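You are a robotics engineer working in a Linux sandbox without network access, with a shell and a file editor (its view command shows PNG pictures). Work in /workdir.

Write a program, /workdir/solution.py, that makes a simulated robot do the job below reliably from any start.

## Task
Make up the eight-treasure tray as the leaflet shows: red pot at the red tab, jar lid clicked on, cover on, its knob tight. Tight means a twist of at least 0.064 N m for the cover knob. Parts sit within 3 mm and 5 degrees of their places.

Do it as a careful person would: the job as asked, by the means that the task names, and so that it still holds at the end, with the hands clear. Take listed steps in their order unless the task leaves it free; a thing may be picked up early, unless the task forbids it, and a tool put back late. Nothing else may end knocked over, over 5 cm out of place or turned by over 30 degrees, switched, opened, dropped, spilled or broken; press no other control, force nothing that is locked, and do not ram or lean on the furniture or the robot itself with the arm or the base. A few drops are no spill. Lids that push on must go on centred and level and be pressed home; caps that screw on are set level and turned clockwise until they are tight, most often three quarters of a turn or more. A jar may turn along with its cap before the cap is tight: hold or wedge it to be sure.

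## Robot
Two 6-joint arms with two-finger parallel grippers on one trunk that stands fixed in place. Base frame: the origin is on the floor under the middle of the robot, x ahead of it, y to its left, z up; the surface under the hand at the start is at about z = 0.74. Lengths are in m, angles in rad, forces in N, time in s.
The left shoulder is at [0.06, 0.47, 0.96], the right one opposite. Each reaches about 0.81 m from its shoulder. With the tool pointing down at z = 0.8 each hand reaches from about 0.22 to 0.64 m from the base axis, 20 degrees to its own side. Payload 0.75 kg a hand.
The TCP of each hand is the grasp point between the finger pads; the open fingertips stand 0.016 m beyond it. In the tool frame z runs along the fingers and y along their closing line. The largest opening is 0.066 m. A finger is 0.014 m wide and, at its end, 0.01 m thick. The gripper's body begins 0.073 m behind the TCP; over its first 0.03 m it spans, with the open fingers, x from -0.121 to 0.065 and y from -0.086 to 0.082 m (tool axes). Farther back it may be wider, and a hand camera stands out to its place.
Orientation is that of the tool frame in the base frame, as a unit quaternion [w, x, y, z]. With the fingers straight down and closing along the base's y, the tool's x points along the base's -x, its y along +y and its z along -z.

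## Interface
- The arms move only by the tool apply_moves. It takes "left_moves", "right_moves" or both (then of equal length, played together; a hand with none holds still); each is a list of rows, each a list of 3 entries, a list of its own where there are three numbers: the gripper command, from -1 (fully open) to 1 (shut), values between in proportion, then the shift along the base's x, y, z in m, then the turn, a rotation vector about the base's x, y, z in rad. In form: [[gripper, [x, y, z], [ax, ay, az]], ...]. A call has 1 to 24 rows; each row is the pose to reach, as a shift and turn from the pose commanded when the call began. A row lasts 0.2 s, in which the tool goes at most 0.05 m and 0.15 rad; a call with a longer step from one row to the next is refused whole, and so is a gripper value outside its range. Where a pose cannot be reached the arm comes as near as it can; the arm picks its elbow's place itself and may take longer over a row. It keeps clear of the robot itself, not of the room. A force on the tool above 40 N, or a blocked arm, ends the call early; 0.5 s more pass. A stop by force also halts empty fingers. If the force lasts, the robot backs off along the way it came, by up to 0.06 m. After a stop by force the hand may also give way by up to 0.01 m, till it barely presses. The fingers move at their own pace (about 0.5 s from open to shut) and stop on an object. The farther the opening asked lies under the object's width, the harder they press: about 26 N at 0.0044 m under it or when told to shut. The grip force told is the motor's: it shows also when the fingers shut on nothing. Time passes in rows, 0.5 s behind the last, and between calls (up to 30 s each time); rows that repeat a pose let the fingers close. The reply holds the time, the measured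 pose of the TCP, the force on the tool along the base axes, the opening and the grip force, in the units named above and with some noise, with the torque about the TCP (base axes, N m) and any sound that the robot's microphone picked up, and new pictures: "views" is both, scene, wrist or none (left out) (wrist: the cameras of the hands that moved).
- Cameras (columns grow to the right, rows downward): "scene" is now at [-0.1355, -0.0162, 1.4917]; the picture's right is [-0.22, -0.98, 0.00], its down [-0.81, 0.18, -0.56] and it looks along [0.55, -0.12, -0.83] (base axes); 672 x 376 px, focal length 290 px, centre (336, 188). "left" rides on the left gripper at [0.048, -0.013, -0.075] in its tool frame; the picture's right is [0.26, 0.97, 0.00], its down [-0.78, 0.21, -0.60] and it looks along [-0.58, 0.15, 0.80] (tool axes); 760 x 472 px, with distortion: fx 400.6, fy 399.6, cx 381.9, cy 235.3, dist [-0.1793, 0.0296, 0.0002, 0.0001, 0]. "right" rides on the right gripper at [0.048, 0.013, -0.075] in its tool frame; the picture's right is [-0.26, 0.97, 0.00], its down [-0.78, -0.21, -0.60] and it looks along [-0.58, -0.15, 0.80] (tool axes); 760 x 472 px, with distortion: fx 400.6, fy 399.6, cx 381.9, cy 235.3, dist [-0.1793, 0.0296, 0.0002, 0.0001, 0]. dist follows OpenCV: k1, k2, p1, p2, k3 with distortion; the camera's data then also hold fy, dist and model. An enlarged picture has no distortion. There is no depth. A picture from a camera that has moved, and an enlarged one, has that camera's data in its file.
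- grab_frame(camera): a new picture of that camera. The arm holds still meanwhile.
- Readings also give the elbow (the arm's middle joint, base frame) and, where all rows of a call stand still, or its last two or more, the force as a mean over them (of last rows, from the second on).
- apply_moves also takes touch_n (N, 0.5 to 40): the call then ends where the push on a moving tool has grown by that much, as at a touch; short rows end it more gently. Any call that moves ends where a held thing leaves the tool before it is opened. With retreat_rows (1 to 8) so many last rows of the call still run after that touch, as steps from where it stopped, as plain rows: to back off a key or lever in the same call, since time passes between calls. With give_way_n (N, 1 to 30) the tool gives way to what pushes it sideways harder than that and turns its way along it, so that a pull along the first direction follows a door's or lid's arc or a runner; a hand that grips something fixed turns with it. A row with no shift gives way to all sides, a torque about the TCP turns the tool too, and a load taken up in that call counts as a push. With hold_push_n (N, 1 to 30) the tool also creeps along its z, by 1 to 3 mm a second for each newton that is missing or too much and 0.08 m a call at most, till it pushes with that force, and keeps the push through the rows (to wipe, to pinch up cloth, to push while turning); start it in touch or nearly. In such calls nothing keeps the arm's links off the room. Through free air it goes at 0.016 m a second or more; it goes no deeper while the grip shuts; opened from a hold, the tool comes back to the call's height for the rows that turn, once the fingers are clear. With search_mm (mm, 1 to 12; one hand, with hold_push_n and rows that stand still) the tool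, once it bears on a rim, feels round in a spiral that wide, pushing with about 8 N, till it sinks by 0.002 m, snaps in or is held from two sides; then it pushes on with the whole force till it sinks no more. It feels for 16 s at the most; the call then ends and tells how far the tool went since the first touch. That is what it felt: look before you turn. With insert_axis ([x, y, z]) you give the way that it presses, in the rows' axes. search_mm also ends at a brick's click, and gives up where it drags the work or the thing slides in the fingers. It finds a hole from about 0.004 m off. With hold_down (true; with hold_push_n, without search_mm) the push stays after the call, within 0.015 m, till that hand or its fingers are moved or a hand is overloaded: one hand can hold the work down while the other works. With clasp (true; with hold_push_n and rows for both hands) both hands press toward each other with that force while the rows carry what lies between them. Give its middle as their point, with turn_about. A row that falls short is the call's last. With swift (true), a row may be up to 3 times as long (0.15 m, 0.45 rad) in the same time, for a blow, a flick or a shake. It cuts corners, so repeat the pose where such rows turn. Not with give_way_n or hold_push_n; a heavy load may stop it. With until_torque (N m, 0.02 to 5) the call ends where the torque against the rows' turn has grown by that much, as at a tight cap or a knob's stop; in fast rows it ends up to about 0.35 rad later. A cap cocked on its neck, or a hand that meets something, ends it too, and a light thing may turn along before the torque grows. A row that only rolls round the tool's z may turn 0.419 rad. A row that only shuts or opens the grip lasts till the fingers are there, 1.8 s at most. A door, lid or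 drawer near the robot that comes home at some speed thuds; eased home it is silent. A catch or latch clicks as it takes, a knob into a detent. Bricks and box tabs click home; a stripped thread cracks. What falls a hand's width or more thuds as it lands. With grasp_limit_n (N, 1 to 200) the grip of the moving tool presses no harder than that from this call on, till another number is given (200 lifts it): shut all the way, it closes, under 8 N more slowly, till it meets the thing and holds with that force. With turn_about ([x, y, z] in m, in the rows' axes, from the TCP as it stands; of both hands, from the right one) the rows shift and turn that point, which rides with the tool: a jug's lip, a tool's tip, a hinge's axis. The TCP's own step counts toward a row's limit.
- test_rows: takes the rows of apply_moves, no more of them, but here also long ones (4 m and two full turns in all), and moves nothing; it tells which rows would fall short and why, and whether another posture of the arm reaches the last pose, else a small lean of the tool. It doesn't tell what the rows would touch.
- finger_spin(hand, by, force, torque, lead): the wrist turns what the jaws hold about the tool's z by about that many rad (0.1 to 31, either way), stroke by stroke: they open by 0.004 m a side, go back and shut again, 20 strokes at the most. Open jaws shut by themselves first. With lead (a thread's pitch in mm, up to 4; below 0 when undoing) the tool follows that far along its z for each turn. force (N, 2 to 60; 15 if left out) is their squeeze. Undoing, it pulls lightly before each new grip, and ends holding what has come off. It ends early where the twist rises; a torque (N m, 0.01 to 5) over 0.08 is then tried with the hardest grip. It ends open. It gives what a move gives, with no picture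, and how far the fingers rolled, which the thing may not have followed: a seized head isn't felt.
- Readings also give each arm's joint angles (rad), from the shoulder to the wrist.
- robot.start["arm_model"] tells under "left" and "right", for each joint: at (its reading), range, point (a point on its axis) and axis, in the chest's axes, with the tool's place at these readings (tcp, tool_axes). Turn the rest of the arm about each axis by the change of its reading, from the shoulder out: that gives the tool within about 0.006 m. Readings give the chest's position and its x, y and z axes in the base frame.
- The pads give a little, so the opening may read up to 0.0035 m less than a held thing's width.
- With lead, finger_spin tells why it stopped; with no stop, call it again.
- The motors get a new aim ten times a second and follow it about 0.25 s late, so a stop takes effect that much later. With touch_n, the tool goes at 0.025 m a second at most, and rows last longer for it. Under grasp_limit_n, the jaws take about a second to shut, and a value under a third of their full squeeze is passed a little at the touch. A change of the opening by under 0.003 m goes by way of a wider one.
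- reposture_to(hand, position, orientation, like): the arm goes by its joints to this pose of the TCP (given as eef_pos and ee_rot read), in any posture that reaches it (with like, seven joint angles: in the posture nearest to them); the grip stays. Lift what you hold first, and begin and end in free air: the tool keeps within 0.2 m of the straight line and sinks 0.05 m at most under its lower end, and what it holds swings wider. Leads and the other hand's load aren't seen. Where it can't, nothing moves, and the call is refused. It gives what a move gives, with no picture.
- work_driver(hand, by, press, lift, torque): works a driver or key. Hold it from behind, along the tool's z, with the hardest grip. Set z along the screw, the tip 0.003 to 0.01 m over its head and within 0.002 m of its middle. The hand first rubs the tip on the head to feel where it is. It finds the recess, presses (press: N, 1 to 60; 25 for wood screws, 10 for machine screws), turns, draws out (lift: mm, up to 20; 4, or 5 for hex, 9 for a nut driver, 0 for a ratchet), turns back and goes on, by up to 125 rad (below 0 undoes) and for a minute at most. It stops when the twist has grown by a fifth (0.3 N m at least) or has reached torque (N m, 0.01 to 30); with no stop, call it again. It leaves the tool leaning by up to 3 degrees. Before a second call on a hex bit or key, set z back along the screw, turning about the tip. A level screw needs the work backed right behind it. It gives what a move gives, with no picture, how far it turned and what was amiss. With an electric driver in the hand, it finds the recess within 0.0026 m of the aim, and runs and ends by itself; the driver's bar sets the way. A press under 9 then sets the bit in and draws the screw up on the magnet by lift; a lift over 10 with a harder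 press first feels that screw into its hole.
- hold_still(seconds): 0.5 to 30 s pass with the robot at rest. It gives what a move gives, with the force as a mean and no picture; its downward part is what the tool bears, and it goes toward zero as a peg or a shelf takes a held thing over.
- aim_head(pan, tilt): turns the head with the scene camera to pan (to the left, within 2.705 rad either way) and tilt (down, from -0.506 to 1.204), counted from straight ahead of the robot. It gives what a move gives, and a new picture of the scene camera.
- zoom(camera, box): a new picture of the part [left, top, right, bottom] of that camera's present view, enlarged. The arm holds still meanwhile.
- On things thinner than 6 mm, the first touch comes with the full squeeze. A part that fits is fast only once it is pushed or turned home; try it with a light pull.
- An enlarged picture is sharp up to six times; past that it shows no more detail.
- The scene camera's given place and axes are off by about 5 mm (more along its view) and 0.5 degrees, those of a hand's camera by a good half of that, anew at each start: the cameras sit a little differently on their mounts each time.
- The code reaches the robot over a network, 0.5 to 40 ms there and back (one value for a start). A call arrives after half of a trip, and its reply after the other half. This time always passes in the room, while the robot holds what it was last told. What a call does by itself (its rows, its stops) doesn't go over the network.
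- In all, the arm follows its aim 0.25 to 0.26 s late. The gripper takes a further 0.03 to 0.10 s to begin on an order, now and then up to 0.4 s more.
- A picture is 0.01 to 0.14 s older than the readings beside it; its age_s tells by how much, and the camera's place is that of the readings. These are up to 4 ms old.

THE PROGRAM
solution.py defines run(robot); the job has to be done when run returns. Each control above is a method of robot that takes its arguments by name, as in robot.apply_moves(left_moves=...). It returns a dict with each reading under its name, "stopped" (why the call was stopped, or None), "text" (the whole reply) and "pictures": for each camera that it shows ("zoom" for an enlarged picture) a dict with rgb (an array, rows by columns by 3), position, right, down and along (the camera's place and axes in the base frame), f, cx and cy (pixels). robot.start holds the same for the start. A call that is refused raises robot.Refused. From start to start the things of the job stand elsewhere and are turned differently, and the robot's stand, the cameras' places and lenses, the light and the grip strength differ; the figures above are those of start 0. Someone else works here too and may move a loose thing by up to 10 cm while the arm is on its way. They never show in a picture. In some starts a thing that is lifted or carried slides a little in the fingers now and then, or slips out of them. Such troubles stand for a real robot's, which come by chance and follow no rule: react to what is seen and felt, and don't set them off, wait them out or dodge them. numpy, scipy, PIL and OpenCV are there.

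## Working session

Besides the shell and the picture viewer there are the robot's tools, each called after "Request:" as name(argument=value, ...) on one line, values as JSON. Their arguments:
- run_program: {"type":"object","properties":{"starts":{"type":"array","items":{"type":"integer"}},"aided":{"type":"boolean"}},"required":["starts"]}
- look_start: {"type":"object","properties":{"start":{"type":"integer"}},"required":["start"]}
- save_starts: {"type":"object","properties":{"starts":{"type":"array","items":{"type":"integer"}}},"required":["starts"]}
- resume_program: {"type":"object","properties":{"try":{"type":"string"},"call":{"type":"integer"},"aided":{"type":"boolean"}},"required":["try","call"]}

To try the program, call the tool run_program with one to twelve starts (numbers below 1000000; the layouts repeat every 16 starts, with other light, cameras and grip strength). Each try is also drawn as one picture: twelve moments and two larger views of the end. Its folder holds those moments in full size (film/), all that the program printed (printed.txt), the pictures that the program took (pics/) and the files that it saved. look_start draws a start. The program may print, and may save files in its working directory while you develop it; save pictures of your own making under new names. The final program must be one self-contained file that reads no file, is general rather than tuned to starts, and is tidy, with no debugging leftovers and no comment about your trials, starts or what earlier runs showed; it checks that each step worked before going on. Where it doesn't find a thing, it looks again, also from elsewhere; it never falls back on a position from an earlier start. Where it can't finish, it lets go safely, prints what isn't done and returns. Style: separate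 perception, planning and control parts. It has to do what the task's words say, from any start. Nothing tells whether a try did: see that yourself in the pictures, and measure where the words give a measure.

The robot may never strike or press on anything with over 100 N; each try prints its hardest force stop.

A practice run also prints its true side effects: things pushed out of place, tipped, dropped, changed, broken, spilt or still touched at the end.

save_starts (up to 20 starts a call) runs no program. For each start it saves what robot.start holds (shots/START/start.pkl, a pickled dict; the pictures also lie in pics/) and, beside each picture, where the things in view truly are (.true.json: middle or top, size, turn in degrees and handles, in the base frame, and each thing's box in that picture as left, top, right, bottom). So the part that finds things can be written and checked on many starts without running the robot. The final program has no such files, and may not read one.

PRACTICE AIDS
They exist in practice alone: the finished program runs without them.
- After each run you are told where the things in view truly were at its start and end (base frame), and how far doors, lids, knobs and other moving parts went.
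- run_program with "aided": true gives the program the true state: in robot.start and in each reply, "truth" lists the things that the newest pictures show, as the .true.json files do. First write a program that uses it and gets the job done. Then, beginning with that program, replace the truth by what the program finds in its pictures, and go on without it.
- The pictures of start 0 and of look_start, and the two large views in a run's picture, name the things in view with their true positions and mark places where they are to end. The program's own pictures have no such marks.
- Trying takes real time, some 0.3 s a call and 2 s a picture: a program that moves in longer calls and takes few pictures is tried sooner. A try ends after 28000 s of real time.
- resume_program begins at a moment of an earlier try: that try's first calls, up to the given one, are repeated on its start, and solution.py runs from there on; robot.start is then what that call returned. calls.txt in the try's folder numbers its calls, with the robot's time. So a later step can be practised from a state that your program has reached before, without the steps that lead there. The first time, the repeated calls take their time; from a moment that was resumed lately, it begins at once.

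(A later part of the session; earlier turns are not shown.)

View /workdir/runs/046_start340/film.png

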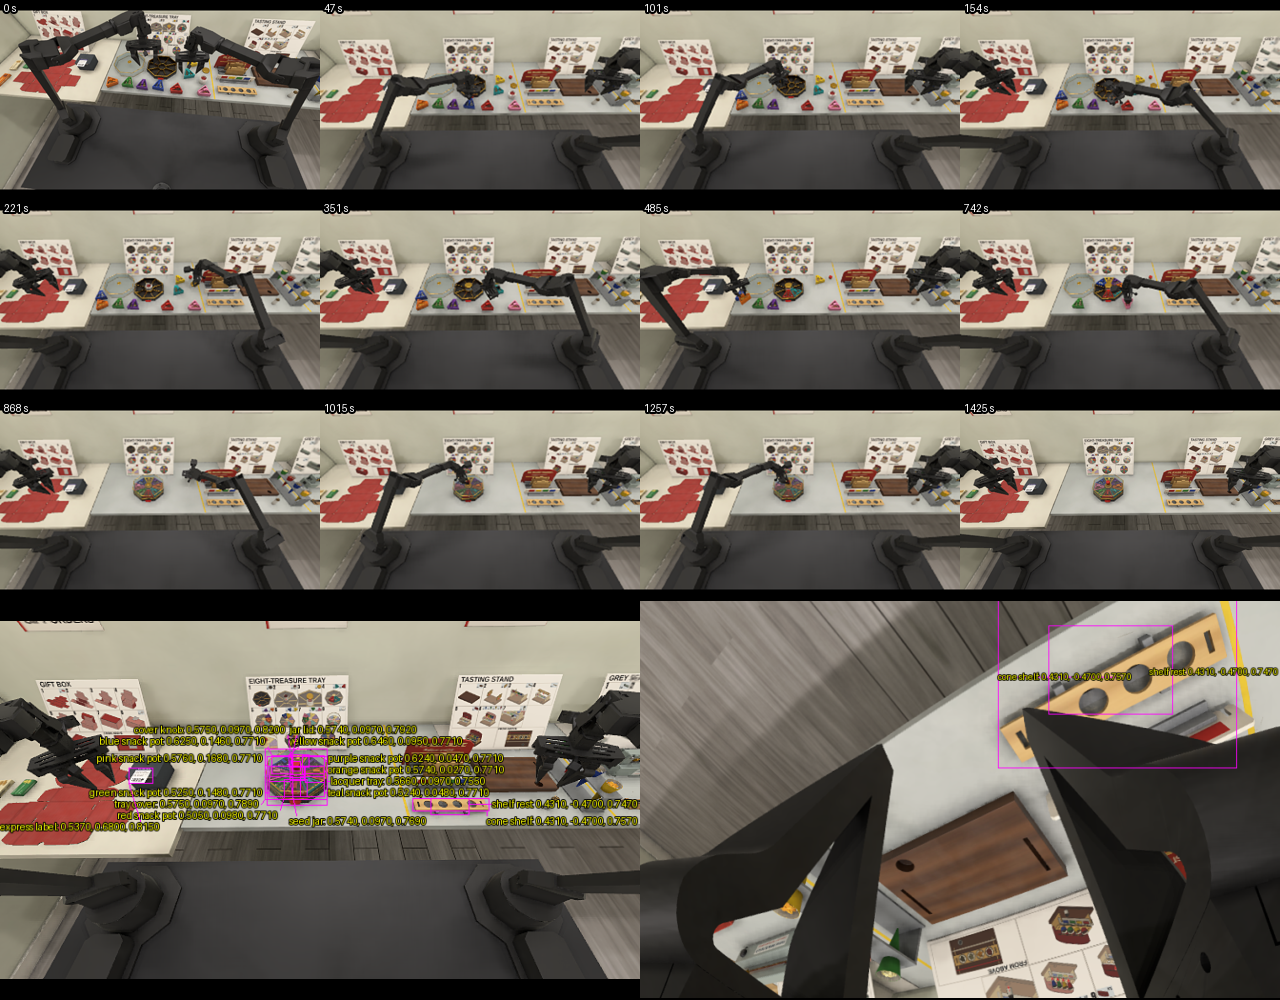

